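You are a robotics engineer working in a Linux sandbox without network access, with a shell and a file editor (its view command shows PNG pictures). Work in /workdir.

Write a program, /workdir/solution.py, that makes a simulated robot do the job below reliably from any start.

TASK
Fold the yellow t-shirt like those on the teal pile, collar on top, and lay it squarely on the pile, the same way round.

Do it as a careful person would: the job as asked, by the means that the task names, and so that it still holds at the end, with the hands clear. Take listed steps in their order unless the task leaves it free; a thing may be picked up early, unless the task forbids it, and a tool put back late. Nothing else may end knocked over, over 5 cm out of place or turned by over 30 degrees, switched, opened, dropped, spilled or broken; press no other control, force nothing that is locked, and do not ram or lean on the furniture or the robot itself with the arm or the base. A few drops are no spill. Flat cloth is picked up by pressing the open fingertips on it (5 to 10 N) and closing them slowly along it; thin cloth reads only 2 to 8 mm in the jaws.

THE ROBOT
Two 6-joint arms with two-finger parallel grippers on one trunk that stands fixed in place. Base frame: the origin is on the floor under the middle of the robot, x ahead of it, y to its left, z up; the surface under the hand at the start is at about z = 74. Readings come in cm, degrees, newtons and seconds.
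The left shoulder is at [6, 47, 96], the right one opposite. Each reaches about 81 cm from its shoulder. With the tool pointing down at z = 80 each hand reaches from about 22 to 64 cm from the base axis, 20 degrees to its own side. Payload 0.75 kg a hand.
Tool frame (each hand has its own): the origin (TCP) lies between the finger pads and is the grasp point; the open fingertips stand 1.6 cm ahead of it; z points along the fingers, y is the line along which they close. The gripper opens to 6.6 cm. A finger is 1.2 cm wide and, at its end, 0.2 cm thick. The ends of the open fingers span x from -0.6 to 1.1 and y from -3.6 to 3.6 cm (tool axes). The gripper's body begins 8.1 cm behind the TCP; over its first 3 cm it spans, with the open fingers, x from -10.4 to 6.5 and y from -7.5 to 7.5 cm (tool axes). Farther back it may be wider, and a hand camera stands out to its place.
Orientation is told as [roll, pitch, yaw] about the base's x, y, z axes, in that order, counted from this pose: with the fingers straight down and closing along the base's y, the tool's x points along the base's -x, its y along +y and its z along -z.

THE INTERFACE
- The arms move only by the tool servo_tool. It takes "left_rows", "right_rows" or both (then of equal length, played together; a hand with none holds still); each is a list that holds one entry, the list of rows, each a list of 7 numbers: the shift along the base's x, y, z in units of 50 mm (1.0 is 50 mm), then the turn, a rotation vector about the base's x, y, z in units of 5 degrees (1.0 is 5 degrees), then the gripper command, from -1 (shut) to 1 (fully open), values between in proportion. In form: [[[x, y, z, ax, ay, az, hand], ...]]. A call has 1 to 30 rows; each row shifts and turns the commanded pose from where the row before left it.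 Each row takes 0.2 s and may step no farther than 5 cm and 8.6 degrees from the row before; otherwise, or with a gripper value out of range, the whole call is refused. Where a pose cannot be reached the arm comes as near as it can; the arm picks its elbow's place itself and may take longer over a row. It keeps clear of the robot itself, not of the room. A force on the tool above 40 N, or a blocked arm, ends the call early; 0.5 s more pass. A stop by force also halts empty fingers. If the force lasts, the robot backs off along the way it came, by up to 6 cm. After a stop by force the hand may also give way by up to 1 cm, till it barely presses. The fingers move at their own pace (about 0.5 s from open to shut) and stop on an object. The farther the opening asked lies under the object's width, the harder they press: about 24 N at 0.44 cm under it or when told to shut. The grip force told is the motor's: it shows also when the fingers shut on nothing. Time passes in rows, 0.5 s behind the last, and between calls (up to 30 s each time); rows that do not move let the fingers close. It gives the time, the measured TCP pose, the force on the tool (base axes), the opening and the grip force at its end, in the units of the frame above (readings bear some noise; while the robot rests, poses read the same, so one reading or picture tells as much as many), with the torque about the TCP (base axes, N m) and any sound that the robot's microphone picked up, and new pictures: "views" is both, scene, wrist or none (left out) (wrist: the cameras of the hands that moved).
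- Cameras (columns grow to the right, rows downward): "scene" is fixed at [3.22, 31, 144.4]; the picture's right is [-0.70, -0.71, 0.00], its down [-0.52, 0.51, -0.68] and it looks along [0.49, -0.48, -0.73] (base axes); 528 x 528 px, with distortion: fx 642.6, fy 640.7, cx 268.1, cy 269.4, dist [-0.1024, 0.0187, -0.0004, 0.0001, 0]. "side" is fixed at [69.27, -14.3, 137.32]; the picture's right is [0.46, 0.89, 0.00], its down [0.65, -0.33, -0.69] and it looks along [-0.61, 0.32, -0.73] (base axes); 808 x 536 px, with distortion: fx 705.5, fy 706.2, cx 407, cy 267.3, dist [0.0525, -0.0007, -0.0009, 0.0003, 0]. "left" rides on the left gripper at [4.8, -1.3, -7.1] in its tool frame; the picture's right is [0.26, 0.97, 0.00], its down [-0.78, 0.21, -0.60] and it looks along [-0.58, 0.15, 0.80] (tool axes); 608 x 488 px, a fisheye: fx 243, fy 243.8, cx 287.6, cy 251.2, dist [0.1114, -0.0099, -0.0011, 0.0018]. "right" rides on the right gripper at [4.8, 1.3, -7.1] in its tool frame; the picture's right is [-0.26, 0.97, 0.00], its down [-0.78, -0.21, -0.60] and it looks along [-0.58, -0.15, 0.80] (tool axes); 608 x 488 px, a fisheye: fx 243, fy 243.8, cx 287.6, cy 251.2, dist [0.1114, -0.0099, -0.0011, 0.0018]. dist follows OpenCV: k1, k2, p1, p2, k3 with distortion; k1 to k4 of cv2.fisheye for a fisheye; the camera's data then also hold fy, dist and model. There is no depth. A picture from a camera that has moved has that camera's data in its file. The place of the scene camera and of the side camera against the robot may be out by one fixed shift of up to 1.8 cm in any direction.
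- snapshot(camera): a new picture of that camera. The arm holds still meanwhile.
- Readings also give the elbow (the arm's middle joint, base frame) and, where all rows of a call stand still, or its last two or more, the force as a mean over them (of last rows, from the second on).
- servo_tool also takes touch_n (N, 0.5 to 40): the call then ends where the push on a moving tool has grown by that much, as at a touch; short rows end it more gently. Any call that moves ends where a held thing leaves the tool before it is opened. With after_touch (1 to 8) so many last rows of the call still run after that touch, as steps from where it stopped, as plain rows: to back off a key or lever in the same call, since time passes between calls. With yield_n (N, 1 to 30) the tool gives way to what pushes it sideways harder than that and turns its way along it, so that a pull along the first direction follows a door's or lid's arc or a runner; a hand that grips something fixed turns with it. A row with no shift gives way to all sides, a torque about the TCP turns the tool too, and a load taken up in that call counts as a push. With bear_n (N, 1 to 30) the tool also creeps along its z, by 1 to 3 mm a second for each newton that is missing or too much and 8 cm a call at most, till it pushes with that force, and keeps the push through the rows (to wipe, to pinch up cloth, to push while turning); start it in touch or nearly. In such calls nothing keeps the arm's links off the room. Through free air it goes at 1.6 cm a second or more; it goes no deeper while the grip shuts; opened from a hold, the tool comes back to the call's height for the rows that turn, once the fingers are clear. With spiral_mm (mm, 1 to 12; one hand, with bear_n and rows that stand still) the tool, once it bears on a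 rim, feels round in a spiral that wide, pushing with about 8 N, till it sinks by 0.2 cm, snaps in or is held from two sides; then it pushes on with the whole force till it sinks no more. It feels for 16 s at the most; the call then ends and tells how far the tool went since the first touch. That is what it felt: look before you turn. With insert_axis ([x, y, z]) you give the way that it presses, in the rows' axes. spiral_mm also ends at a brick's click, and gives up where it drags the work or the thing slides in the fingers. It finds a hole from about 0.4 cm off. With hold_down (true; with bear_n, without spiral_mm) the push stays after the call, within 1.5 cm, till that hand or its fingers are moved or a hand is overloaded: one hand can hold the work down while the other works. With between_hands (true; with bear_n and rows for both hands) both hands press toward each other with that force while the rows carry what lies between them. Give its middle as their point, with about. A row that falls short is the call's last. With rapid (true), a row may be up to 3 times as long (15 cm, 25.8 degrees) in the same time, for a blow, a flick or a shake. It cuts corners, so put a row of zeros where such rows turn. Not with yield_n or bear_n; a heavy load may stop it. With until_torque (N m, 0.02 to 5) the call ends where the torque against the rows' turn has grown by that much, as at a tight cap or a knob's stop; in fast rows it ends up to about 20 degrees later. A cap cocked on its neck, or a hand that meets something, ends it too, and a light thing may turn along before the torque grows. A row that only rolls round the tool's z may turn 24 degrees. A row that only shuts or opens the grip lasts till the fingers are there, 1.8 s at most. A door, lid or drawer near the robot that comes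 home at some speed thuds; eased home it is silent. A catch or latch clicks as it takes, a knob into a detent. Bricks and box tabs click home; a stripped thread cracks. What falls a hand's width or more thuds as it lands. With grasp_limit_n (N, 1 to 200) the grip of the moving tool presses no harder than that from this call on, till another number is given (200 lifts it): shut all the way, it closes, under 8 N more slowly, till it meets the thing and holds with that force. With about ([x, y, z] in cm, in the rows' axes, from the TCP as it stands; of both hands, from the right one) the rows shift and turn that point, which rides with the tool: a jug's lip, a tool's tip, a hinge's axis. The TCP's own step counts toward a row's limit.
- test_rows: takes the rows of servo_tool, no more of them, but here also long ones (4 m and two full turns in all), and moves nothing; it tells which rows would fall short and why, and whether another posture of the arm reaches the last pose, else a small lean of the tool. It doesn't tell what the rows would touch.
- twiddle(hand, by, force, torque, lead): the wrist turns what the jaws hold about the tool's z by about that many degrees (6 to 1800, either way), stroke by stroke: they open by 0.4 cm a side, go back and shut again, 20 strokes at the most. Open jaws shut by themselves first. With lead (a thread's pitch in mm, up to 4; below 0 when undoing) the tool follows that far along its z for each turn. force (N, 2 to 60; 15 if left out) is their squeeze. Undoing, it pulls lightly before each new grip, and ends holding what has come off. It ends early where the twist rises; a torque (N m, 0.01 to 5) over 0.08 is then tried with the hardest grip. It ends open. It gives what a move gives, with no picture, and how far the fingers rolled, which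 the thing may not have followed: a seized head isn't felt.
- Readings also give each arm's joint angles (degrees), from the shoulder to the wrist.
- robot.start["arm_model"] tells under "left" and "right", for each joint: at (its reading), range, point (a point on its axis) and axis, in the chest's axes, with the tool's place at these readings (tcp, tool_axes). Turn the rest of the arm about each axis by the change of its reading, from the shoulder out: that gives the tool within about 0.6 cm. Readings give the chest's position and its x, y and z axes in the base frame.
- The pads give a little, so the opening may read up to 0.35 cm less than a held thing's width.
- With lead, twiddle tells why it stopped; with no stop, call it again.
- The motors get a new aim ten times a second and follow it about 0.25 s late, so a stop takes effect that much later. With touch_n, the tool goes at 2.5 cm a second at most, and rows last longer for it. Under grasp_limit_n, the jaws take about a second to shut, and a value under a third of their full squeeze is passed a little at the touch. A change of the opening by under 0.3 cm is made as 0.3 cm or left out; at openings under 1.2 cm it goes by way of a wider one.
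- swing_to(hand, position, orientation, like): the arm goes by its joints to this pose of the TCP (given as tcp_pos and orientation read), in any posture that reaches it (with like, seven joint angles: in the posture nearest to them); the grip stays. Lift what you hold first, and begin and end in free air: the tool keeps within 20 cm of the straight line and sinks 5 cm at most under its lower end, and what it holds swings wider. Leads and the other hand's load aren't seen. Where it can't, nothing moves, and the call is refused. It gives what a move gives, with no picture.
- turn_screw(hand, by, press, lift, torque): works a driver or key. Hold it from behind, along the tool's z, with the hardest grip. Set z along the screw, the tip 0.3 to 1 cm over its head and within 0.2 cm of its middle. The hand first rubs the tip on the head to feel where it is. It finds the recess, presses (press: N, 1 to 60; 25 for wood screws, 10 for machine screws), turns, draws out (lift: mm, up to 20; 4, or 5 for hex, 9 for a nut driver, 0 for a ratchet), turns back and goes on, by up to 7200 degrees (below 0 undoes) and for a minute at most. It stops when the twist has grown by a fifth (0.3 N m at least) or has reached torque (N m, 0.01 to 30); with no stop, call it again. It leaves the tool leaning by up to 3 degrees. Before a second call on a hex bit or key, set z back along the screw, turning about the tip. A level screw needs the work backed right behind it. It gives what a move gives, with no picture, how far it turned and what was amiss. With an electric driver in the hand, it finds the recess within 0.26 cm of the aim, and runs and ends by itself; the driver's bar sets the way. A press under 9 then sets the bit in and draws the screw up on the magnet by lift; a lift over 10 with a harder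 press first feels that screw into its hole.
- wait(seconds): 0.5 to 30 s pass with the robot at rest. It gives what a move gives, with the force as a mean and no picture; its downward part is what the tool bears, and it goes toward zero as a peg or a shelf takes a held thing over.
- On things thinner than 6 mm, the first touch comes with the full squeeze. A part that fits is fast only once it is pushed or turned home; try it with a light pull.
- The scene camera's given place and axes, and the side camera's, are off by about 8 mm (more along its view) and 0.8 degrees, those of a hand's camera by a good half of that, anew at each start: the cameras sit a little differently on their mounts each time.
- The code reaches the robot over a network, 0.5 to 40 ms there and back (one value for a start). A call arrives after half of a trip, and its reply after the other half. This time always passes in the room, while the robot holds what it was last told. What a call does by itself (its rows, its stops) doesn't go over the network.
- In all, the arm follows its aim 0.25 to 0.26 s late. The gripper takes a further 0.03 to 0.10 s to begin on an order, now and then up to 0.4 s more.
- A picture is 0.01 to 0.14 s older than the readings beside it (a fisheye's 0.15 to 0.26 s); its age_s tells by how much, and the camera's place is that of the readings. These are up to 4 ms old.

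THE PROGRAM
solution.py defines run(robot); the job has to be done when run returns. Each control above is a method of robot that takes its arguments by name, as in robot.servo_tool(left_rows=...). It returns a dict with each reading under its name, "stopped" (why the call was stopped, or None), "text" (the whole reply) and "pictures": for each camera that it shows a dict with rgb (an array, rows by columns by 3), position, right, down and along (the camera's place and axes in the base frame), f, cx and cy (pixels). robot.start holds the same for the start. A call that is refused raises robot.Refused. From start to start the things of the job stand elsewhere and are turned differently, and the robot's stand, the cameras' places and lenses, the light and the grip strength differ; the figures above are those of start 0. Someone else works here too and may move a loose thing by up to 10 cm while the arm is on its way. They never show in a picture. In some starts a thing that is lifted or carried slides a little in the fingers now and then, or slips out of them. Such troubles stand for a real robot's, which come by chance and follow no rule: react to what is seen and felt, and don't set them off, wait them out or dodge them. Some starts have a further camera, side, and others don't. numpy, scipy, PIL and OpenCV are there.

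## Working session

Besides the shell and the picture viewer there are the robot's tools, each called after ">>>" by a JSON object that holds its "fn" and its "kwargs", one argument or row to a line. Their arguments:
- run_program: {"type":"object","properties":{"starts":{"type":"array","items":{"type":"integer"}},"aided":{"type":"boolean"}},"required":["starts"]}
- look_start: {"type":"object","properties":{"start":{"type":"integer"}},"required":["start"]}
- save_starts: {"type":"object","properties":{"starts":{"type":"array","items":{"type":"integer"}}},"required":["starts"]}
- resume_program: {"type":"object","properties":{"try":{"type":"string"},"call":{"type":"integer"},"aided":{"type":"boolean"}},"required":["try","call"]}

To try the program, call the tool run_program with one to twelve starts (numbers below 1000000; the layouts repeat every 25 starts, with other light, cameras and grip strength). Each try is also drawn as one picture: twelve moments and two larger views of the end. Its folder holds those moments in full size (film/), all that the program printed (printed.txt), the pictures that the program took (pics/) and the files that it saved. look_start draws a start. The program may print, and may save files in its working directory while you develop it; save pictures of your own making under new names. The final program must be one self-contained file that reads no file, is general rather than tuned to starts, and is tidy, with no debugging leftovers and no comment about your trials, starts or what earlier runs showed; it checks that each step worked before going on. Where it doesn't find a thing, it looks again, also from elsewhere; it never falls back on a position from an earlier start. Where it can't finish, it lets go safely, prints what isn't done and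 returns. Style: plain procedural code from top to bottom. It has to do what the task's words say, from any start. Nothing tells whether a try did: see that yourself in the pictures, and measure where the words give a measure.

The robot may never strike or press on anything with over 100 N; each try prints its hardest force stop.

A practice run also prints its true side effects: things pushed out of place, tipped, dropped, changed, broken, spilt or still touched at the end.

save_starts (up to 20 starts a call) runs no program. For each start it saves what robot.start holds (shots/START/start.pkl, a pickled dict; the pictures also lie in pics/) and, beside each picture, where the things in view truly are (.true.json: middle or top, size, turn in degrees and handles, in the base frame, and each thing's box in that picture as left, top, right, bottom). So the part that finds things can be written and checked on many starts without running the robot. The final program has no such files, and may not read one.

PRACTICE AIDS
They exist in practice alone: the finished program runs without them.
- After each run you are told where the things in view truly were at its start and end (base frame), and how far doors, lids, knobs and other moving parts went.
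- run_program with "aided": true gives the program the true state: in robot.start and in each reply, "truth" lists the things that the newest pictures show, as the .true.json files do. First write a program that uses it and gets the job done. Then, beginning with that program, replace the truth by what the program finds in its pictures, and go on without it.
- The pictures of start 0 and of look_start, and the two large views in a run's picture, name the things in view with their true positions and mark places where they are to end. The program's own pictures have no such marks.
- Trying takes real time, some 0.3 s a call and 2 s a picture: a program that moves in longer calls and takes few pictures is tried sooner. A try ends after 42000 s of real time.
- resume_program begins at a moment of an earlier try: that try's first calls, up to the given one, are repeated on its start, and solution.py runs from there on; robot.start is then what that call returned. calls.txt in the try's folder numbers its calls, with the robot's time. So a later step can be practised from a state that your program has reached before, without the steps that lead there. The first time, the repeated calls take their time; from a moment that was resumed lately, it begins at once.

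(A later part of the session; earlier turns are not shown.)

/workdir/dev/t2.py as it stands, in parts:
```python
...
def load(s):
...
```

```bash
cd /workdir && cat src/c_fold.py
```

```text
# ---------------------------------------------------------------- folded garments

PILE_TOP = TABLE + 4.2
PILE_EDGE = PILE_TOP - 1.4     # the height at which the top shirt is widest
PACKET_EDGE = 1.0              # and that of the folded yellow shirt above what it lies on


def rectangle(size):
    return np.array([[1, 1], [1, -1], [-1, -1], [-1, 1]]) * np.asarray(size) / 2


def collar_shape(size):
    """The outline of a folded shirt with its collar ahead."""
    half = size * np.array([[-0.5, 0.43], [-0.455, 0.5], [0.41, 0.5], [0.5, 0.25], [0.455, 0.125]])
    return np.r_[half, half[::-1] * [1, -1]]


def fit_box(points, grain, shape, frame, size):
    """The frame and size, near the given ones, at which an outline fits edge points, and how badly it does."""
    def misses(numbers):
        return beyond(shape(numbers[3:]), to_frame(numbers, points)) / grain

    numbers = robust_fit(misses, np.r_[frame, size], np.array([4, 4, 8, 2, 2]))
    return {'frame': numbers[:3], 'size': numbers[3:], 'miss': np.log1p(misses(numbers) ** 2).mean()}


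def look_over(rig, spot):
    """Views of a spot from three sides, by the right hand."""
    lift_hands(rig)
    move(rig, {'left': [REST['left']]})
    views = []
    for heading in (0, -70, -130):
        x, y = spot - 3 * direction(heading)
        views += look_from(rig, {'right': np.array([max(x, 30), y, 98, heading, -5, 0, FULL_OPENING])})
    return views


def locate_pile(rig, spot):
    """The frame, towards the collar, and the size of the teal pile near a spot."""
    for _ in range(4):
        views = look_over(rig, spot)
        patch = patch_of(rig, views, 'teal', PILE_EDGE)
        if patch is None:
            spot = np.array([spot[0], max(spot[1] - 15, -60)])
            continue
        middle, size, angle = cv2.minAreaRect(patch.astype(np.float32))
        if np.linalg.norm(middle - spot) < 6:
            angle = (angle + 90 * (size[0] < size[1]) + 90) % 180 - 90
            points, grain = edge_points(rig, views, 'teal', PILE_EDGE)
            fits = [fit_box(points, grain, collar_shape, [*middle, angle + flip], sorted(size)[::-1]) for flip in (0, 180)]
            pile = min(fits, key=lambda fit: fit['miss'])
            if pile['miss'] < 1.5:
                return {**pile, 'size': pile['size'] + 1}
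        spot = np.array(middle)
    raise RuntimeError('the teal pile was not found')


# ---------------------------------------------------------------- handling cloth

HAND_ON = {1: 'left', -1: 'right'}
REST = mirrored(36, 23, 95, 0, 0)
CLEAR = 87.0                   # fingertips this high pass over everything on the table
NEAREST = 22.0                 # fingertips on the table keep this far ahead, or the hand meets the robot's stand
TUNE = dict(hem_depth=2.2, hem_fold=1.0, hem_push=1.0, hem_end=0, hem_follow=1.4, hem_land=1.4,
            cuff_depth=2.6, cuff_fold=1.4, cuff_push=2.5, cuff_share=0.6, cuff_down=0.5,
            heading=45, inset=2.3, down=3.2, opening=4.3, end=120, push=3.0, over=2.7, low=2.5, work_x=23.5, hem_along=1.0,
            spread=0.5, peel=8, skew=0.5, corner=45, corner_inset=2.4, corner_down=2.4, corner_opening=4.6, climb=6, corner_depth=2.9, corner_push=2, corner_way=125, lag=0.9)


def lift_hands(rig):
    low = {hand: [changed(rig[hand]['place'], z=CLEAR)] for hand in HANDS if rig[hand]['place'][2] < CLEAR - 2}
    if low:
        move(rig, low)


def rest(rig):
    """Take each hand back to its own side, from where both can go anywhere without crossing."""
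    lift_hands(rig)
    move(rig, {hand: [place] for hand, place in REST.items()})


def look_over_shirt(rig):
    rest(rig)
    return [view for spot in ((30, 15, 97, 0, -3), (50, 12, 97, -10, 8)) for view in look_from(rig, mirrored(*spot))]


def relocate(rig, shirt):
    """Look at the shirt, wherever it now lies, and bring its frame and fold lines up to date."""
    for _ in range(3):
        views = look_over_shirt(rig)
        fits = [locate_shirt(rig, views, shirt, shirt['frame'])]
        patch = patch_of(rig, views, 'yellow', CLOTH)
        if fits[0]['miss'] > 3 and patch is not None:
            outline, angles = folded_outline(shirt['half'], shirt['folds']), shirt['frame'][2] + np.arange(-45, 46, 5)
            fits.append(locate_shirt(rig, views, shirt, rough_frame(patch, outline, angles)))
        best = min(fits, key=lambda fit: fit['miss'])
        if best['miss'] < 8:
            shirt.update(best)
            return views
    raise RuntimeError('the shirt has lost its shape')


def press_down(rig, places, force):
    """Set the fingertips on the cloth and bear on it, allowing for the way that they creep outward then."""
    creep = {hand: 0.06 * force * direction(bearing(place[:2] - rig[hand]['points'][1, :2]))
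             for hand, place in places.items()}
    for rises, pace in (((6, 2), 4), ((0.2,), 1)):
        move(rig, {hand: [place + np.r_[-creep[hand], rise, 0, 0, 0, 0] for rise in rises]
                   for hand, place in places.items()}, pace)
    rows = {hand: np.array([[0] * 6 + [grip_command(place[6])]] * 5) for hand, place in places.items()}
    play(rig, rows, bear_n=force, insert_axis=[0, 0, -1])


def holding(rig, hand):
    return rig['now'][hand + '_opening'] > 0.06


def pinch(rig, places, points):
    """Press the open fingers on the cloth, shut them while each hand slides to its point, and lift."""
    press_down(rig, places, 7)
    rows = {hand: np.array([[*(points[hand] - place[:2]) / 30, 0, 0, 0, 0, grip_command(opening)]
                            for opening in np.linspace(place[6], 0, 7)[1:]] + [[0] * 6 + [-1]])
            for hand, place in places.items()}
    done = play(rig, rows, bear_n=7, insert_axis=[0, 0, -1])
    if done < 7:
        play(rig, {hand: r[done:] for hand, r in rows.items()}, bear_n=7, insert_axis=[0, 0, -1])
    for hand, place in places.items():
        rig[hand]['place'] = np.r_[fingertips(rig, hand), place[3:6], 0]
    follow(rig, {hand: [changed(rig[hand]['place'], x=max(points[hand][0], NEAREST + 0.5), z=place[2] + 3.3)]
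                 for hand, place in places.items()}, 1.8)


def make_grip(point, edges, heading, lean, opening, outer, height=CLOTH, follow=(0, 0)):
    """How to pinch: at a point, which lies inside edges given as (bearing outward, distance).

    The finger on the outer side (1 for left of the heading, -1 for right, 0 for both) does the closing.
    """
    return {'point': point, 'edges': edges, 'heading': heading, 'lean': lean, 'opening': opening, 'outer': outer,
            'height': height, 'follow': np.array(follow), 'deeper': 0}


def grip_place(rig, hand, grip):
    opening = grip['opening'] + grip['deeper']
    middle = grip['point'] + grip['outer'] * opening / 2 * direction(grip['heading'] + 90)
    return lean_to_reach(rig, hand, [*middle, grip['height'], grip['heading'], grip['lean'], 0, opening])


def place_above(rig, hand, grip):
    """A place over a grip from which the hand's camera sees it."""
    x, y, _, heading, lean = grip_place(rig, hand, grip)[:5]
    x, y = [x, y] - 0.16 * max(0, lean - 10) * direction(heading)
    return np.array([x, y, max(CLEAR + 2, grip['height'] + 12), heading, lean, 0, FULL_OPENING])


def take_hold(rig, grips, outline):
    """Look closely at each grip's edges and pinch there; a hand that comes up empty tries farther in.

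    Gives False, with nothing touched, if the cloth no longer lies within its outline.
    """
    empty = dict(grips)
    for attempt, deeper in enumerate((0, 0.4, 0.8, 0.4, 1.2)):
        views = look_from(rig, {hand: place_above(rig, hand, grip) for hand, grip in empty.items()})
        height = np.mean([grip['height'] for grip in empty.values()]) + 0.1
        if attempt == 0 and not lies_as_seen(rig, views, 'yellow', outline, height):
            return False
        for view, grip in zip(views, empty.values()):
            for angle, distance in grip['edges']:
                edge = edge_near(rig, [view], grip['point'] + distance * direction(angle), direction(angle), height)
                grip['point'] = edge - (distance + deeper) * direction(angle)
            grip['deeper'] = deeper
        pinch(rig, {hand: grip_place(rig, hand, grip) for hand, grip in empty.items()},
              {hand: grip['point'] + grip['follow'] for hand, grip in empty.items()})
        empty = {hand: grip for hand, grip in grips.items() if not holding(rig, hand)}
        if not empty:
            return True
    raise RuntimeError('the cloth could not be picked up')


def carry(rig, paths, pace):
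    """Move with the cloth in hand."""
    move(rig, paths, pace)
    if not all(holding(rig, hand) for hand in paths):
        raise RuntimeError('the cloth slipped out of the fingers')


def let_go(rig, pushes):
    """Open the fingers while each hand pushes on, which unrolls what it held, and lift it away."""
    paths = {}
    for hand, push in pushes.items():
        place, push = rig[hand]['place'], np.r_[push, np.zeros(5)]
        paths[hand] = [changed(place + share * push, opening=opening) for share, opening in ((0.3, 1.3), (0.7, 2.6))]
        paths[hand] += [changed(place + push, opening=2.6), changed(place + push, opening=2.6, z=CLEAR)]
    if paths and follow(rig, paths, 3) < 4:
        for hand in pushes:
            opened = changed(rig[hand]['place'], opening=2.6)
            follow(rig, {hand: [opened, opened, changed(opened, z=CLEAR), REST[hand]]}, 3)


def leading_spots(shirt, goal):
    """For each hand a spot on the shirt, at the edge that leads on the way to a frame, and a heading."""
    ahead, aside = to_frame(shirt['frame'], to_table(goal, [24, 0])) - [24, 0]
    shoulders = {side: [39, side * 5.5] if side in shirt['folds'] else [36.5, side * 15] for side in HAND_ON}
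    hips = {side: [8, side * (5.5 if side in shirt['folds'] else 10)] for side in HAND_ON}
    if abs(ahead) > abs(aside):
        return {HAND_ON[side]: (spot, -side * 40) for side, spot in (shoulders if ahead > 0 else hips).items()}
    side = int(np.sign(aside))
    return {HAND_ON[-side]: (hips[side], side * 85), HAND_ON[side]: (shoulders[side], -side * 25)}


def slide_shirt(rig, shirt, goal):
    """Draw the shirt over the table to a new frame, with two shut hands pressed on it."""
    frame, spots = shirt['frame'], leading_spots(shirt, goal)
    starts = {}
    for hand, (spot, heading) in spots.items():
        ends = [lean_to_reach(rig, hand, [*to_table(f, spot), CLOTH, heading, 0, 0, 0]) for f in (frame, goal)]
        starts[hand] = changed(ends[0], lean=max(end[4] for end in ends))
    rest(rig)
    move(rig, {hand: [changed(start, z=CLEAR)] for hand, start in starts.items()})
    press_down(rig, starts, 4)
    ways = {hand: to_table(goal, spots[hand][0]) - fingertips(rig, hand)[:2] for hand in starts}
    count = min(int(max(map(np.linalg.norm, ways.values())) / 1.2) + 2, 30)
    rows = {hand: np.array([[*(way + 0.4 * way / np.linalg.norm(way)) / count / 5, 0, 0, 0, 0, -1]] * count)
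            for hand, way in ways.items()}
    play(rig, rows, bear_n=4, insert_axis=[0, 0, -1])
    settle(rig, starts)
    shirt['frame'] = np.array(goal, float)


# ---------------------------------------------------------------- the side folds

HEM_REACH = 3.8                # the hem's middle lies this far from the side being folded, for the far arm to reach
CHEST = 31.0                   # along the shirt, where the sleeves come to lie
HAND_ROOM = 3.5                # the left cuff is drawn in by this much, as furniture may stand right beside it


def working_frame(shirt, side, pile):
    """Where the shirt should lie for both hands to reach a side, clear of the pile and of things on the left."""
    frame, half = shirt['frame'], shirt['half']
    angle = frame[2] - np.clip(frame[2], -4, 4)
    goal = np.array([TUNE['work_x'] + max(0, side * half[HEM, 1] * direction(angle)[1]), -side * HEM_REACH, angle])
    if 1 not in shirt['folds']:
        goal[1] -= max(0, to_table(goal, half[CUFF_HIGH])[1] - shirt['leftmost'] + HAND_ROOM * (side > 0))
    outline = folded_outline(half, shirt['folds'])
    while beyond(rectangle(pile['size']), to_frame(pile['frame'], to_table(goal, outline))).min() < 1.5:
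        goal[1] += 0.25
    return goal


def bring_in_reach(rig, shirt, side, pile):
    """Slide the shirt, if need be, sideways and then lengthwise until a side can be folded."""
    for attempt in range(6):
        relocate(rig, shirt)
        frame, goal = shirt['frame'], working_frame(shirt, side, pile)
        shifts = to_table(goal, [[0, 0], [CHEST, 0]]) - to_table(frame, [[0, 0], [CHEST, 0]])
        room = side < 0 or to_table(frame, shirt['half'][CUFF_HIGH])[1] < shirt['leftmost'] - HAND_ROOM + 1
        between = side * frame[1] < -0.5 and -side * to_table(frame, [CHEST, 0])[1] < 7.5
        ahead = goal[0] - frame[0]
        if not room or not between and np.abs(shifts[:, 1]).max() > 1.5:
            goal[0] = frame[0] + np.clip(ahead, *0.4 * abs(shifts[:, 1].mean()) * np.array([-1, 1]))
        elif not -1.5 < ahead < (0.9 if attempt < 2 else 2):
            goal = np.r_[to_table(frame, [ahead + 0.3, 0]), frame[2]]
        else:
            return
        slide_shirt(rig, shirt, goal)
    raise RuntimeError('the shirt could not be drawn within reach')


def side_grips(shirt, side):
    """The grips at the cuff, for the hand on that side, and at the hem's corner, for the other."""
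    frame, half, mirror = shirt['frame'], shirt['half'], np.array([1, side])
    heading, depth = frame[2] + side * bearing(half[CUFF_HIGH] - half[CUFF_LOW]), TUNE['cuff_depth']
    point = to_table(frame, [1 - TUNE['cuff_share'], TUNE['cuff_share']] @ half[[CUFF_LOW, CUFF_HIGH]] * mirror) - depth * direction(heading + side * 90)
    cuff = make_grip(point, [(heading + side * 90, depth)], heading, 20 * (side > 0), depth + 1, side)
    depth = TUNE['hem_depth']
    point = to_table(frame, [TUNE['hem_along'], side * (half[HEM, 1] - depth)])
    point += max(0, NEAREST - point[0]) * direction(frame[2])
    heading = -side * np.interp(side * point[1], [11, 14.5], [45, 60])
    opening = (depth + 0.7) / np.cos(np.radians(heading - frame[2]))
    hem = make_grip(point, [(frame[2] + side * 90, depth)], heading, -25, opening, side, follow=TUNE['hem_follow'] * direction(frame[2]))
    return {HAND_ON[side]: cuff, HAND_ON[-side]: hem}


def fold_side(rig, shirt, side, pile):
    """Turn one side of the shirt, with its sleeve, over onto the back."""
    same, other = HAND_ON[side], HAND_ON[-side]
    for _ in range(3):
        bring_in_reach(rig, shirt, side, pile)
        frame, grips, edge = shirt['frame'], side_grips(shirt, side), pile['size'][1] / 2
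        lines = {same: edge + TUNE['cuff_fold'], other: edge + TUNE['hem_fold']}
        radii = {hand: side * to_frame(frame, grip['point'])[1] - lines[hand] for hand, grip in grips.items()}
        rest(rig)
        if take_hold(rig, grips, shirt['outline']):
            break
    else:
        raise RuntimeError('the shirt did not stay where it was seen')
    inward = direction(frame[2] - side * 90)
    starts = {hand: rig[hand]['place'][3:5] for hand in grips}
    ends = {same: np.array([2 * frame[2] - starts[same][0], 8]), other: np.array([-side * TUNE['hem_end'], -12])}
    heights = {same: 1.6 + 0.7 * len(shirt['folds']), other: 1.5}
    swings = {same: 0.8, other: 1.0}
    slack = {same: -TUNE['cuff_down'], other: TUNE['hem_land']}

    def on_arc(hand, angle):
        radius, share = radii[hand] - 0.9 * grips[hand]['deeper'], np.clip((angle - 30) / 120, 0, 1)
        x, y = grips[hand]['point'] + radius * (1 - direction(angle)[0]) * inward + slack[hand] * direction(frame[2])
        height = CLOTH + heights[hand] + swings[hand] * radius * direction(angle)[1]
        return np.array([max(x, NEAREST), y, height, *(starts[hand] * (1 - share) + share * ends[hand]), 0, 0])

    carry(rig, {hand: [on_arc(hand, angle) for angle in range(50, 151, 20)] for hand in grips}, 2.5)
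    carry(rig, {hand: [on_arc(hand, angle) for angle in (165, 180)] for hand in grips}, 1.5)
    let_go(rig, {same: TUNE['cuff_push'] * inward, other: TUNE['hem_push'] * inward})
    shirt['folds'][side] = np.full(3, edge - 0.3)


def fold_sides(rig, shirt, pile):
    """Fold both sides in, first the one that is in reach, which leaves a strip."""
    first = -1 if shirt['frame'][1] > 0.5 else 1
    for side in (first, -first):
        fold_side(rig, shirt, side, pile)


# ---------------------------------------------------------------- the fold in half

def shoulder_grips(shirt):
    """The grips that take each shoulder together with the side folded onto it."""
    frame, half, grips = shirt['frame'], shirt['half'], {}
    for hand, side in SIDE.items():
        across = shirt['folds'][side][2] - TUNE['inset']
        along = np.interp(across, half[[COLLAR, SHOULDER], 1], half[[COLLAR, SHOULDER], 0]) - TUNE['down']
        edges = [(frame[2], TUNE['down']), (frame[2] + side * 90, TUNE['inset']), (frame[2], TUNE['down'])]
        grips[hand] = make_grip(to_table(frame, [along, side * across]), edges, frame[2] - side * TUNE['heading'], 35,
                                TUNE['opening'], side, CLOTH + 0.2)
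    return grips


def fold_in_half(rig, shirt):
    """Take the strip by its shoulders and peel the chest, low, over onto the lower half."""
    for _ in range(3):
        relocate(rig, shirt)
        grips = shoulder_grips(shirt)
        if take_hold(rig, grips, shirt['outline']):
            break
    else:
        raise RuntimeError('the shirt did not stay where it was seen')
    frame, paths = shirt['frame'], {}
    for hand, side in SIDE.items():
        along, across = to_frame(frame, grips[hand]['point']) + [0, side * TUNE['spread']]
        landing = max(0, NEAREST - frame[0]) + TUNE['over'] + grips[hand]['deeper']
        stations = ((along - 0.5, 3.3, TUNE['heading']), (along - 3, 5.5, TUNE['heading']), (along - 8, TUNE['peel'], 65),
                    (along - 20, TUNE['peel'], 90), (landing + 9, TUNE['peel'] - 1, TUNE['end']),
                    (landing + 3.5, 5, TUNE['end']), (landing, TUNE['low'], TUNE['end']))
        paths[hand] = [np.array([*to_table(frame, [ahead, across]), CLOTH + height, frame[2] - side * heading, 35, 0, 0])
                       for ahead, height, heading in stations]
    carry(rig, {hand: path[:5] for hand, path in paths.items()}, 2.5)
    carry(rig, {hand: path[5:] for hand, path in paths.items()}, 1.5)
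    let_go(rig, {hand: TUNE['push'] * direction(frame[2] + 180 - side * TUNE['skew'] * (TUNE['end'] - 90))
                 for hand, side in SIDE.items()})
```

```bash
cd /workdir && cat src/d_pile.py; cat dev/hooks.py; cat dev/rep.sh; cat dev/t16.py
```

```text
# ---------------------------------------------------------------- the folded shirt

WAITING = np.array([53.5, 3.0, 50.0])       # the frame in which the folded shirt waits for the pile
MEETING = np.array([39.0, -23.0, 29.0])     # and one for the pile, at which both hands can draw the shirt onto it


def locate_packet(rig, views, level, guess):
    """The box of the folded yellow shirt, which lies on a level and is turned about as a guessed box is."""
    patch = patch_of(rig, views, 'yellow', level + PACKET_EDGE)
    if patch is None:
        return None
    points, grain = edge_points(rig, views, 'yellow', level + PACKET_EDGE)
    angle = guess['frame'][2] + (cv2.minAreaRect(patch.astype(np.float32))[2] - guess['frame'][2] + 45) % 90 - 45
    fits = [fit_box(points, grain, rectangle, [*patch.mean(axis=0), a], guess['size']) for a in (guess['frame'][2], angle)]
    return min(fits, key=lambda fit: fit['miss'])


def look_at_packet(rig, guess):
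    """The box of the folded shirt on the table, as both hands see it."""
    x, y = guess['frame'][:2]
    for height in (97, 104, 104):
        rest(rig)
        views = [view for ahead, heading in ((-8, 0), (4, -25)) for view in look_from(rig, {
            hand: np.array([np.clip(x + ahead, 30, 58), y + side * 13, height, side * heading, 0, 0, FULL_OPENING])
            for hand, side in SIDE.items()})]
        packet = locate_packet(rig, views, TABLE, guess)
        if packet and np.linalg.norm(packet['frame'][:2] - [x, y]) < 8:
            return packet
        x, y = packet['frame'][:2] if packet else (44, 0)
    raise RuntimeError('the folded shirt was not found')


def press_and_draw(rig, paths):
    """Press shut fingers on the cloth and draw it along over the table."""
    move(rig, {hand: [changed(path[0], z=CLEAR)] for hand, path in paths.items()})
    press_down(rig, {hand: path[0] for hand, path in paths.items()}, 4)
    settle(rig, paths)
    follow(rig, {hand: [changed(place, z=rig[hand]['place'][2]) for place in path[1:]] for hand, path in paths.items()},
           2.0, bear_n=4, insert_axis=[0, 0, -1])
    settle(rig, paths)
    lift_hands(rig)


def turn_round(rig, packet):
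    """Turn and shift the folded shirt to its waiting place, with a hand pressed on either side of its middle."""
    for _ in range(3):
        frames = np.linspace(packet['frame'], WAITING, 20)
        middle = frames[:, 2].mean()
        spot = 8.2 * direction(np.clip(82 - middle, -33, 33))
        press_and_draw(rig, {hand: [np.array([*to_table(frame, side * spot), CLOTH + 0.6, frame[2] - middle - side * 40, 0, 0, 0])
                                    for frame in frames] for hand, side in SIDE.items()})
        packet = look_at_packet(rig, {**packet, 'frame': WAITING})
        if is_near(packet['frame'], WAITING, 4, 15):
            return packet
    raise RuntimeError('the folded shirt could not be turned round')


def is_near(frame, goal, distance, angle):
    return np.hypot(np.linalg.norm(frame[:2] - goal[:2]) / distance, (frame[2] - goal[2]) / angle) < 1


# ---------------------------------------------------------------- sliding the pile

GYRATION = 8.2                 # mean distance of the pile's underside from its middle
STAND = 19.0                   # the robot's stand ends here
RIGHTMOST = -50.0              # the pile's middle is pushed no farther to the right


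def arc_frames(start, way, length, angle, shares):
    """The pile's frames at shares of an arc on which it turns by an angle, pushed square to one of its sides."""
    chord = length * shares * np.sinc(shares * angle / 360) * direction(start[2] + way + shares * angle / 2)
    return start + np.array([*chord, shares * angle]).T


def arc_towards(start, goal):
    """The way, length and angle of the arc that ends nearest to a frame."""
    angle, offset = goal[2] - start[2], goal[:2] - start[:2]
    way = 90 * round((bearing(offset) - start[2] - angle / 2) / 90)
    return (way + 90) % 360 - 90, offset @ direction(start[2] + way + angle / 2) / np.sinc(angle / 360) + 0.01, angle


def make_stroke(start, arc, size):
    """The path of the two open fingers that push the pile along an arc. Its strain is 1 at the end of the side."""
    way, length, angle = arc
    depth, width = size[::-1] / 2 if way % 180 else size / 2
    offset = -GYRATION ** 2 * np.radians(angle) / length
    frames = arc_frames(start, *arc, np.linspace(0, 1, int(length / 2 + abs(angle) / 6) + 2))
    headings = frames[:, 2] + way
    aside = np.clip(offset, 4.7 - width, width - 4.7)
    tips = frames[:, :2] + (aside * direction(headings + 90) - (depth - 0.1) * direction(headings)).T
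    return {'frames': frames, 'tips': np.r_[[tips[0] - 3 * direction(headings[0])], tips],
            'headings': np.r_[headings[0], headings], 'length': length + abs(angle) / 6,
            'strain': abs(offset) / (width - 2.5)}


def stroke_cost(rig, stroke, size, obstacle):
    """How long and how doubtful a stroke is: strained, near the stand or an obstacle, far out or hard to reach."""
    frames, tips = stroke['frames'], stroke['tips']
    nearest = frames[:, 0] - np.abs(direction(frames[:, 2])).T @ size / 2
    margins = [nearest.min() - min(STAND + 1, nearest[0] - 1.5), tips[:, 0].min() - STAND - 8.3,
               frames[:, 1].min() - min(RIGHTMOST, frames[0, 1] - 2), 5 * (1 - stroke['strain']),
               57 - np.linalg.norm(tips - rig['right']['points'][1, :2], axis=1).max()]
    if obstacle:
        rim = np.r_[rectangle(size), (rectangle(size) + np.roll(rectangle(size), 1, axis=0)) / 2]
        fingers = [tips + side * 3.5 * direction(stroke['headings'] + 90).T for side in (1, -1)]
        points = np.concatenate(fingers + [to_table(frame, rim) for frame in frames])
        margins.append(beyond(rectangle(obstacle['size']), to_frame(obstacle['frame'], points)).min() - 1)
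    doubt = np.interp(margins, [-100, 0, 2], [10000, 12, 0]).sum()
    return 25 + stroke['length'] + 15 * stroke['strain'] ** 2 + doubt


def next_stroke(rig, pile, goal, leeway, obstacle):
    """The first stroke of the best way found, in up to three strokes, to bring the pile within a leeway of a goal."""
    chance, ways = np.random.default_rng(0), []
    for detours in [0] * 100 + [1, 2, 2] * 6000:
        arcs = [(90 * chance.integers(-1, 3), length, min(7 * length, 70) * chance.uniform(-1, 1))
                for length in chance.triangular(1.5, 3, 30, detours)]
        frames = [pile['frame']]
        for arc in arcs:
            frames.append(arc_frames(frames[-1], *arc, 1))
        arcs.append(arc_towards(frames[-1], goal + chance.normal(0, 0.3, 3) * leeway))
        miss = np.linalg.norm((arc_frames(frames[-1], *arcs[-1], 1) - goal) / leeway)
        if miss < 0.8:
            strokes = [make_stroke(frame, arc, pile['size']) for frame, arc in zip(frames, arcs)]
            cost = sum(stroke_cost(rig, stroke, pile['size'], obstacle) for stroke in strokes)
            ways.append((cost + 100 * miss ** 2, strokes[0]))
    return min(ways, key=lambda way: way[0])[1]


def push_along(rig, stroke):
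    """Push the pile by its lowest shirt with the right hand, back first where the wrist would not turn so far."""
    twists = stroke['headings'] - bearing((stroke['tips'] - rig['right']['points'][1, :2]).T)
    about = 180 * np.sign(twists[0]) if np.abs(twists).max() > 155 else 0
    path = [np.array([*tip, TABLE + 1.1, heading - about, -20 if about else 20, 0, FULL_OPENING])
            for tip, heading in zip(stroke['tips'], stroke['headings'])]
    after = path[-1] - np.r_[2 * direction(stroke['headings'][-1]), np.zeros(5)]
    move(rig, {'right': [changed(path[0], z=CLEAR + 2), changed(path[0], z=PILE_TOP)]})
    follow(rig, {'right': [*path, path[-1], after, changed(after, z=CLEAR + 2)]}, 2.0)


def look_at_pile(rig, pile):
    """Bring the pile's frame up to date; once the yellow shirt covers the pile, by way of that."""
    if 'load' not in pile:
        frame = locate_pile(rig, pile['frame'][:2])['frame']
        pile['frame'] = np.r_[frame[:2], pile['frame'][2] + (frame[2] - pile['frame'][2] + 90) % 180 - 90]
        return
    for _ in range(3):
        load = locate_packet(rig, look_over(rig, pile['frame'][:2]), PILE_TOP, pile)
        if load:
            angle = load['frame'][2] - pile['load'][2]
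            pile['frame'] = np.r_[to_table(np.r_[load['frame'][:2], angle], -pile['load'][:2]), angle]
            return
    raise RuntimeError('the pile was lost from sight')


def slide_pile(rig, pile, goal, leeway, obstacle=None):
    """Push the pile, with a look after each stroke, until it is within a leeway (cm, degrees) of a goal."""
    for count in range(9):
        if is_near(pile['frame'], goal, *np.multiply(leeway, 1 + 0.08 * count)):
            return
        stroke = next_stroke(rig, pile, goal, np.r_[leeway[0], leeway], obstacle)
        push_along(rig, stroke)
        pile['frame'] = stroke['frames'][-1]
        look_at_pile(rig, pile)
    raise RuntimeError('the pile could not be slid to its place')


# ---------------------------------------------------------------- onto the pile

def fold_corner_grips(packet):
    """The grips at both ends of the fold."""
    frame, grips = packet['frame'], {}
    for hand, side in SIDE.items():
        inset, down = TUNE['corner_inset'], TUNE['corner_down']
        point = to_table(frame, [down - packet['size'][0] / 2, side * (packet['size'][1] / 2 - inset)])
        edges = [(frame[2] + 180, down), (frame[2] + side * 90, inset), (frame[2] + side * 135, TUNE['corner_depth'])]
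        heading = frame[2] + (TUNE['corner'] - 180 if side > 0 else -TUNE['corner'])
        grips[hand] = make_grip(point, edges, heading, 15 * (side > 0), TUNE['corner_opening'], -1, CLOTH + 0.5)
    return grips


def draw_onto_pile(rig, packet, pile):
    """Take the folded shirt by the ends of its fold and draw it up onto the pile."""
    for _ in range(3):
        grips = fold_corner_grips(packet)
        rest(rig)
        if take_hold(rig, grips, to_table(packet['frame'], rectangle(packet['size']))):
            break
        packet = look_at_packet(rig, packet)
    else:
        raise RuntimeError('the shirt did not stay where it was seen')
    paths, frame = {}, pile['frame'] + [0, 0, 0.1 * (pile['frame'][2] - packet['frame'][2])]
    for hand, side in SIDE.items():
        held = to_frame(packet['frame'], grips[hand]['point']) + [0, side * 0.5]
        heading = grips[hand]['heading'] + frame[2] - packet['frame'][2]
        lag = TUNE['lag'] + np.interp(rig['now'][hand + '_opening'], [0.16, 0.22, 0.35], [2.0, 0.8, 0])
        stations = ((26, 1.5), (22, TUNE['climb'] - 1), (15, TUNE['climb']), (8, TUNE['climb']), (3 - lag, 3), (-lag, 1.8))
        paths[hand] = [np.array([*to_table(frame, held + [ahead, 0]), PILE_TOP + height, heading,
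                                 grips[hand]['lean'], 0, 0]) for ahead, height in stations]
    carry(rig, paths, 2.0)
    let_go(rig, {hand: TUNE['corner_push'] * direction(pile['frame'][2] + side * TUNE['corner_way'])
                 for hand, side in SIDE.items()})
    load = locate_packet(rig, look_over(rig, pile['frame'][:2]), PILE_TOP, {**packet, 'frame': pile['frame']})
    if load is None:
        raise RuntimeError('the shirt was not seen on the pile')
    pile['load'] = np.r_[to_frame(pile['frame'], load['frame'][:2]), load['frame'][2] - pile['frame'][2]]
    return load


# ---------------------------------------------------------------- the job

def do_job(rig, pile):
    shirt, views = survey(rig)
    patch = patch_of(rig, views, 'teal', PILE_EDGE)
    pile.update(locate_pile(rig, REST['right'][:2] if patch is None else patch.mean(axis=0)))
    fold_sides(rig, shirt, pile)
    fold_in_half(rig, shirt)
    guess = {'frame': np.r_[to_table(shirt['frame'], [9, 0]), shirt['frame'][2] + 180], 'size': pile['size']}
    packet = turn_round(rig, look_at_packet(rig, guess))
    look_at_pile(rig, pile)
    pile['home'] = pile['frame'].copy()
    slide_pile(rig, pile, MEETING, (2.8, 13), packet)
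    draw_onto_pile(rig, packet, pile)


def run(robot):
    rig = {'robot': robot, 'now': robot.start, **{hand: make_arm(robot.start, hand) for hand in HANDS}}
    pile = {}
    try:
        do_job(rig, pile)
    except (RuntimeError, robot.Refused) as trouble:
        print('The shirt is not folded and laid on the pile:', trouble)
        let_go(rig, {hand: np.zeros(2) for hand in HANDS if rig[hand]['place'][2] < CLEAR})
    if 'home' in pile:
        nearest = pile['home'][0] - np.abs(direction(pile['home'][2])) @ pile['size'] / 2
        slide_pile(rig, pile, pile['home'] + [np.clip(STAND + 1 - nearest, 0, 1.5), 0, 0], (1.6, 9))
    rest(rig)


# ======== DEV HOOKS ========
import os, time, pickle, glob, sys
np.set_printoptions(precision=2, suppress=True, linewidth=200)
T0 = time.time(); CALLS = [0]
def variant(): return int(os.getcwd().split('start')[-1].split('_')[0])
def log(*a):
    with open('log.txt', 'a') as f: print(*a, file=f)
class Spy:
    def __init__(s, robot): s.r = robot; s.start = robot.start; s.Refused = robot.Refused; s.truth = robot.start.get('truth')
    def __getattr__(s, n):
        f = getattr(s.r, n)
        def g(**k):
            CALLS[0] += 1; r = f(**k)
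            if r.get('pictures') and r.get('truth'): s.truth = r['truth']
            return r
        return g
_play = play; _follow = follow
def report(rig, hands, o=''):
    r = rig['now']
    for h in hands:
        pl = rig[h]['place']
        log(f"#{CALLS[0]} t={r['time']:.1f} real={time.time()-T0:.0f} {h[0]} {np.round(pl,1)} d={np.round(fingertips(rig,h)-pl[:3],1)} F={r[h+'_ft_force']} o={r[h+'_opening']} g={r[h+'_grip_force']} {o}")
def play(rig, rows, **o):
    n = _play(rig, rows, **o); r = rig['now']
    if o: report(rig, rows, 'bear')
    odd = [l for l in r['text'].split('\n') if not l.startswith(('time', 'left_', 'right_', 'chest', 'truth')) and 'allow a turn' not in l]
    if odd or r['stopped']: log('   TEXT', CALLS[0], n, r['stopped'], ' / '.join(odd)[:260])
    return n
def follow(rig, paths, pace, **o):
    n = _follow(rig, paths, pace, **o); report(rig, paths); return n
def save(rig, name, **extra):
    pickle.dump(dict(rig={k: v for k, v in rig.items() if k != 'robot'}, call=CALLS[0], **extra), open(name + '.pkl', 'wb')); log('SAVED', name, 'call', CALLS[0])
def restore(robot, folder, name):
    d = pickle.load(open(f'/workdir/runs/{folder}/{name}.pkl', 'rb')); rig = d['rig']; rig['robot'] = Spy(robot); CALLS[0] = d['call']; return rig, d
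def watch(rig, tag=''):
    r = rig['robot'].snapshot(camera='scene')
    for t in r.get('truth') or []:
        if 'yellow' in t['name']: log('  truth', tag, CALLS[0], {k: v for k, v in t.items() if k not in ('box', 'name', 'corners')})
    log('  teal', [(t['centre'][:2], (t['yaw'] + 180) % 180 - 90) for t in r.get('truth') or [] if 'teal' in t['name']])
def top_view(rig, views, name, z=CLOTH, xr=(12, 75), yr=(-62, 42), s=10, polys=()):
    xs = xr[1] - (np.arange(int((xr[1]-xr[0])*s))+.5)/s; ys = yr[1] - (np.arange(int((yr[1]-yr[0])*s))+.5)/s
    G = np.stack(np.meshgrid(xs, ys, [z], indexing='ij'), -1)[:, :, 0]; acc = np.zeros(G.shape); W = np.zeros(G.shape[:2]) + 1e-30
    for v in views:
        px = pixels_of(rig, v, G); o = camera_pose(rig, v)[0]; d = np.linalg.norm(G - o, axis=2)
        ok = cv2.erode(cv2.morphologyEx((v['yellow'] | v['wood'] | v['teal']).astype(np.uint8), cv2.MORPH_CLOSE, np.ones((7, 7), np.uint8)), np.ones((5, 5), np.uint8))
        w = (cv2.remap(ok, px, None, cv2.INTER_NEAREST) + 1e-9) * ((o[2]-z) / d / d * 20) ** 12
        acc += w[..., None] * cv2.remap(np.ascontiguousarray(v['picture']['rgb']), px, None, cv2.INTER_CUBIC); W += w
    im = np.ascontiguousarray((acc / W[..., None]).clip(0, 255).astype(np.uint8)[..., ::-1])
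    for x in range(int(np.ceil(xr[0]/10))*10, int(xr[1])+1, 10):
        for y in range(int(np.ceil(yr[0]/10))*10, int(yr[1])+1, 10): cv2.drawMarker(im, (int((yr[1]-y)*s), int((xr[1]-x)*s)), (255, 0, 0), 0, 7)
        cv2.putText(im, str(x), (2, int((xr[1]-x)*s)), 0, .45, (255, 0, 0), 1)
    for y in range(int(np.ceil(yr[0]/10))*10, int(yr[1])+1, 10): cv2.putText(im, str(y), (int((yr[1]-y)*s), 12), 0, .45, (255, 0, 0), 1)
    for P in polys: cv2.polylines(im, [np.round(np.c_[(yr[1]-P[:, 1])*s, (xr[1]-P[:, 0])*s]).astype(np.int32)], True, (0, 0, 255), 1)
    cv2.imwrite(name + '.png', im); return im
import json
def runno(): return int(os.getcwd().split('/')[-1].split('_')[0])
def true_pile():
    for cam in ('scene', 'right', 'side'):
        try: t = json.load(open(f'/workdir/shots/{variant() % 25}/pics/000_{cam}.true.json'))['things']
        except FileNotFoundError: continue
        for a in t:
            if 'teal' in a['name'] and a['centre'][2] > 76: return np.array([*a['centre'][:2], (a['yaw'] + 180) % 180 - 90])
COUNT = {}
def nth(name):
    COUNT[name] = COUNT.get(name, 0) + 1; return f'{name}{COUNT[name]}'
_relocate = relocate; _pinch = pinch; _locate_packet = locate_packet; _locate_pile = locate_pile; _slide = slide_shirt; _carry = carry
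_locate_shirt = locate_shirt; _lies = lies_as_seen; _push = push_along; _survey = survey; _run = run
def locate_shirt(*a):
    r = _locate_shirt(*a); log('fit miss', round(r['miss'], 1), 'length', round(r['half'][6, 0], 1)); return r
def lies_as_seen(rig, views, colour, outline, height):
    points, grain = edge_points(rig, views, colour, height); near = grain < 0.22
    ok = _lies(rig, views, colour, outline, height); log('LIES', colour, ok, near.sum(), np.percentile(np.abs(beyond(outline, points[near])), [50, 60, 80]) if near.any() else ''); return ok
_edge = edge_near
def edge_near(rig, views, point, outward, height):
    e = _edge(rig, views, point, outward, height); log('  edge', views[0]['hand'][0], round(bearing(outward)), round((e - point) @ outward, 1)); return e
def push_along(rig, stroke):
    log('STROKE', stroke['frames'][0], stroke['frames'][-1], round(stroke['strain'], 2), stroke['tips'][0], round(stroke['headings'][0])); _push(rig, stroke)
def relocate(rig, shirt):
    views = _relocate(rig, shirt); name = nth('top%d_' % len(shirt['folds']))
    top_view(rig, views, name, xr=(14, 70), yr=(-20, 18) if len(shirt['folds']) == 2 else (-34, 34), s=12, z=CLOTH + .2 * len(shirt['folds']), polys=[shirt['outline']])
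    log('FIT', name, shirt['frame'], shirt['folds']); save(rig, name, shirt=shirt, views=views, pile=dict(PILE)); return views
def pinch(rig, places, points):
    _pinch(rig, places, points); log('HELD', {h: (rig['now'][h + '_opening'], np.round(points[h], 1).tolist()) for h in places})
def peek(rig, tag, hands=()):
    for cam in ('side', 'scene', *hands):
        try: im = rig['robot'].snapshot(camera=cam)['pictures'][cam]['rgb']
        except rig['robot'].Refused: continue
        cv2.imwrite(f'peek_{tag}_{cam}.jpg', np.ascontiguousarray(im[..., ::-1]))
def carry(rig, paths, pace):
    _carry(rig, paths, pace)
    if len(SHIRT['folds']) == 2 and PEEK: peek(rig, nth('carry'), paths)
PEEK = False
def slide_shirt(rig, shirt, goal):
    log('SLIDE', shirt['frame'], goal); _slide(rig, shirt, goal)
PILE = {}
def locate_pile(rig, spot):
    p = _locate_pile(rig, spot); PILE.update(p); log('PILE', p, 'true', true_pile()); watch(rig); return p
def locate_packet(rig, views, level, guess):
    p = _locate_packet(rig, views, level, guess); name = nth('packet' if level == TABLE else 'end')
    if p is None: log('PACKET none'); return p
    c = np.round(p['frame'][:2]); first = name == 'end1'
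    log('PACKET', name, p, *(['rel', to_frame(PILE['frame'], p['frame'][:2]), round(p['frame'][2] - PILE['frame'][2], 1)] if first else []))
    top_view(rig, views, name, xr=(c[0] - 18, c[0] + 18), yr=(c[1] - 18, c[1] + 18), s=12, z=level + PACKET_EDGE, polys=[to_table(PILE['frame'], rectangle([22.9, 18.9]))] if first else [to_table(p['frame'], rectangle(p['size']))])
    save(rig, name, views=views, packet=p, pile=dict(PILE), shirt=SHIRT); watch(rig, name); return p
SHIRT = {}
def survey(rig):
    shirt, views = _survey(rig); SHIRT.update(shirt); log('calib', shirt['frame']); return SHIRT, views
V = {}
def run(robot):
    import builtins
    TUNE.update(V.get(variant(), {}))
    globals()['print'] = lambda *a, **k: builtins.print(*a, **k) if k else (builtins.print(*a), log('TROUBLE', *a))
    _run(Spy(robot))
#!/bin/bash
# rep.sh run starts... : short log + montages /tmp/strips.png /tmp/packets.png
cd /workdir; r=$1; shift
for s in "$@"; do echo "== $s $(grep -E '^HELD' runs/${r}_start$s/log.txt | sed -E "s/, \[[^]]*\]\)//g; s/HELD |'|\(|eft|ight|: //g" | tr '\n' ' ')"; grep -E "TROUBLE|PACKET|stopped in|out of reach|leant" runs/${r}_start$s/log.txt | sed -E "s/array|np.float64|'|[{}()]//g; s/(miss: [0-9]\.[0-9]{2})[0-9]*/\1/; s/ +/ /g" | cut -c1-150 | uniq | head -9; done
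python3 - "$r" "$@" <<'PY'
import sys, cv2, numpy as np, glob
r=sys.argv[1]; S=sys.argv[2:]; n=len(S); w=min(1600//n,330)
def row(name,h):
    out=[]
    for s in S:
        f=sorted(glob.glob(f'runs/{r}_start{s}/{name}'))
        im=cv2.imread(f[0 if 'top2' in name else -1]) if f else None
        im=np.zeros((h,w,3),np.uint8) if im is None else cv2.resize(im[24:630,24:432] if 'top2' in name else im[18:-18,18:-18],(w,h),interpolation=cv2.INTER_AREA)
        cv2.putText(im,s,(3,h-6),0,.6,(0,0,255),2); out.append(im)
    return np.hstack(out)
cv2.imwrite('/tmp/rep.png',np.vstack([row('top2_*.png',int(w*606/408)),row('packet*.png',w),row('end*.png',w)]))
PY
exec(open('/workdir/solution.py').read())
L=pickle.load(open('dev/layouts.pkl','rb')); rig=pickle.load(open('runs/022_start1/pile.pkl','rb'))['rig']
size=np.array([22.9,18.9]); pk={'frame':WAITING,'size':np.array([21.5,19.5])}; rng=np.random.default_rng(1)
for s in map(int,sys.argv[1:]):
    f,p=L[s]; out=[]; t=time.time()
    nearest = p[0] - np.abs(direction(p[2])) @ size / 2; home=p+[np.clip(STAND + 1 - nearest, 0, 1.5), 0, 0]
    pile={'frame':p,'size':size}
    for b,lee,ob in ((MEETING,(2.8,13),pk),(home,(1.6,9),None)):
        S=[]
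        while not is_near(pile['frame'],b,*np.multiply(lee,1+.08*len(S))) and len(S)<9:
            S.append(next_stroke(rig,pile,b,np.r_[lee[0],lee],ob)); pile['frame']=S[-1]['frames'][-1]+rng.normal(0,1,3)*[.7,.7,2.5]
        out.append(' + '.join(f"{k['frames'][-1].round()} s{k['strain']:.1f} f{(stroke_cost(rig,k,size,ob)-25-k['length']-15*k['strain']**2):.0f}" for k in S))
    print(s,p.round(),' | '.join(out).replace('f-0','').replace('f0','').replace('.]',']').replace('. ',' '),round(time.time()-t,1))
```

```bash
cd /workdir && python3 - <<'E'
import pickle, numpy as np
np.set_printoptions(precision=1, suppress=True)
L=pickle.load(open('dev/layouts.pkl','rb'))
for s in range(25): print(s, L[s][0], L[s][1])
E
ls shots/10/pics; cat shots/10/pics/000_scene.true.json | head -c 2500
```

```text
0 [19.1  4.   0.3] [ 37.1 -42.4   2. ]
1 [19.5 11.8 -3.8] [ 49.2 -30.9   4. ]
2 [19.2  6.5 -3.6] [ 39.9 -40.4 -19. ]
3 [19.5  1.7 -1.1] [ 42.5 -36.6  -1. ]
4 [19.   6.  -0.5] [ 35.4 -31.5  -9. ]
5 [19.1  1.5  0.3] [ 38.2 -38.4   2. ]
6 [20.4  6.3  0.5] [ 50.3 -36.5 -14. ]
7 [19.9  3.8 -4.7] [ 38.7 -39.4   9. ]
8 [19.6  6.5  4.8] [ 43.1 -33.2  -7. ]
9 [20.   5.8 -5.5] [ 46.7 -40.4  29. ]
10 [19.4 -1.3  0.3] [ 29.7 -39.9   2. ]
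11 [20.3  5.9  2. ] [ 39.9 -30.  -10. ]
12 [21.   7.2  3.3] [ 49.  -35.8 -15. ]
13 [21.6  8.3 -1.6] [ 36.3 -34.7 -19. ]
14 [18.4 -1.7  1.4] [ 40.8 -47.   17. ]
15 [19.  -1.7  3.4] [ 36.6 -46.7 -20. ]
16 [22.8  5.5 -0.3] [ 41.7 -33.2 -20. ]
17 [19.  -4.7  3. ] [ 44.9 -43.3 -26. ]
18 [22.  11.8 -7.3] [ 46.6 -31.8 -18. ]
19 [20.1 10.9  6.3] [ 35.7 -31.8  35. ]
20 [20.4  4.7 -0.6] [ 50.8 -39.5  21. ]
21 [20.9  7.1 -6.5] [ 35.8 -42.1  10. ]
22 [19.6  6.7 -5.2] [ 38.7 -39.8  13. ]
23 [18.3  2.2 -0.7] [ 41.4 -46.9 -13. ]
24 [19.8  7.   0.9] [ 35.1 -33.6 -28. ]
000_left.json
000_left.png
000_left.true.json
000_right.json
000_right.png
000_right.true.json
000_scene.json
000_scene.png
000_scene.true.json
000_side.json
000_side.png
000_side.true.json
{"time_s": 0.0, "things": [{"name": "yellow t-shirt", "centre": [42.5, -1.2, 74.2], "corners": [[53.8, 24.1, 74.3], [19.2, 15.3, 74.2], [19.5, -18.0, 74.2], [54.2, -26.3, 74.3]], "top_z": 74.8, "own_corners": [[19.5, -18.0, 74.2], [19.2, 15.3, 74.2], [53.8, 24.1, 74.3], [54.2, -26.3, 74.3]], "lies_open": 1.0, "neck": [62.8, -1.1, 74.2], "box": [126, 215, 522, 522]}, {"name": "folded teal t-shirt", "centre": [29.7, -39.9, 77.1], "size": [18.9, 22.9, 2.1], "yaw": -88.0, "tilt": 0, "foot_top_z": [76.1, 78.2], "box": [452, 475, 540, 541]}, {"name": "folded teal t-shirt", "centre": [30.9, -40.6, 75.0], "size": [18.9, 22.9, 2.1], "yaw": -90.0, "tilt": 0, "foot_top_z": [73.8, 76.2]}]}
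```

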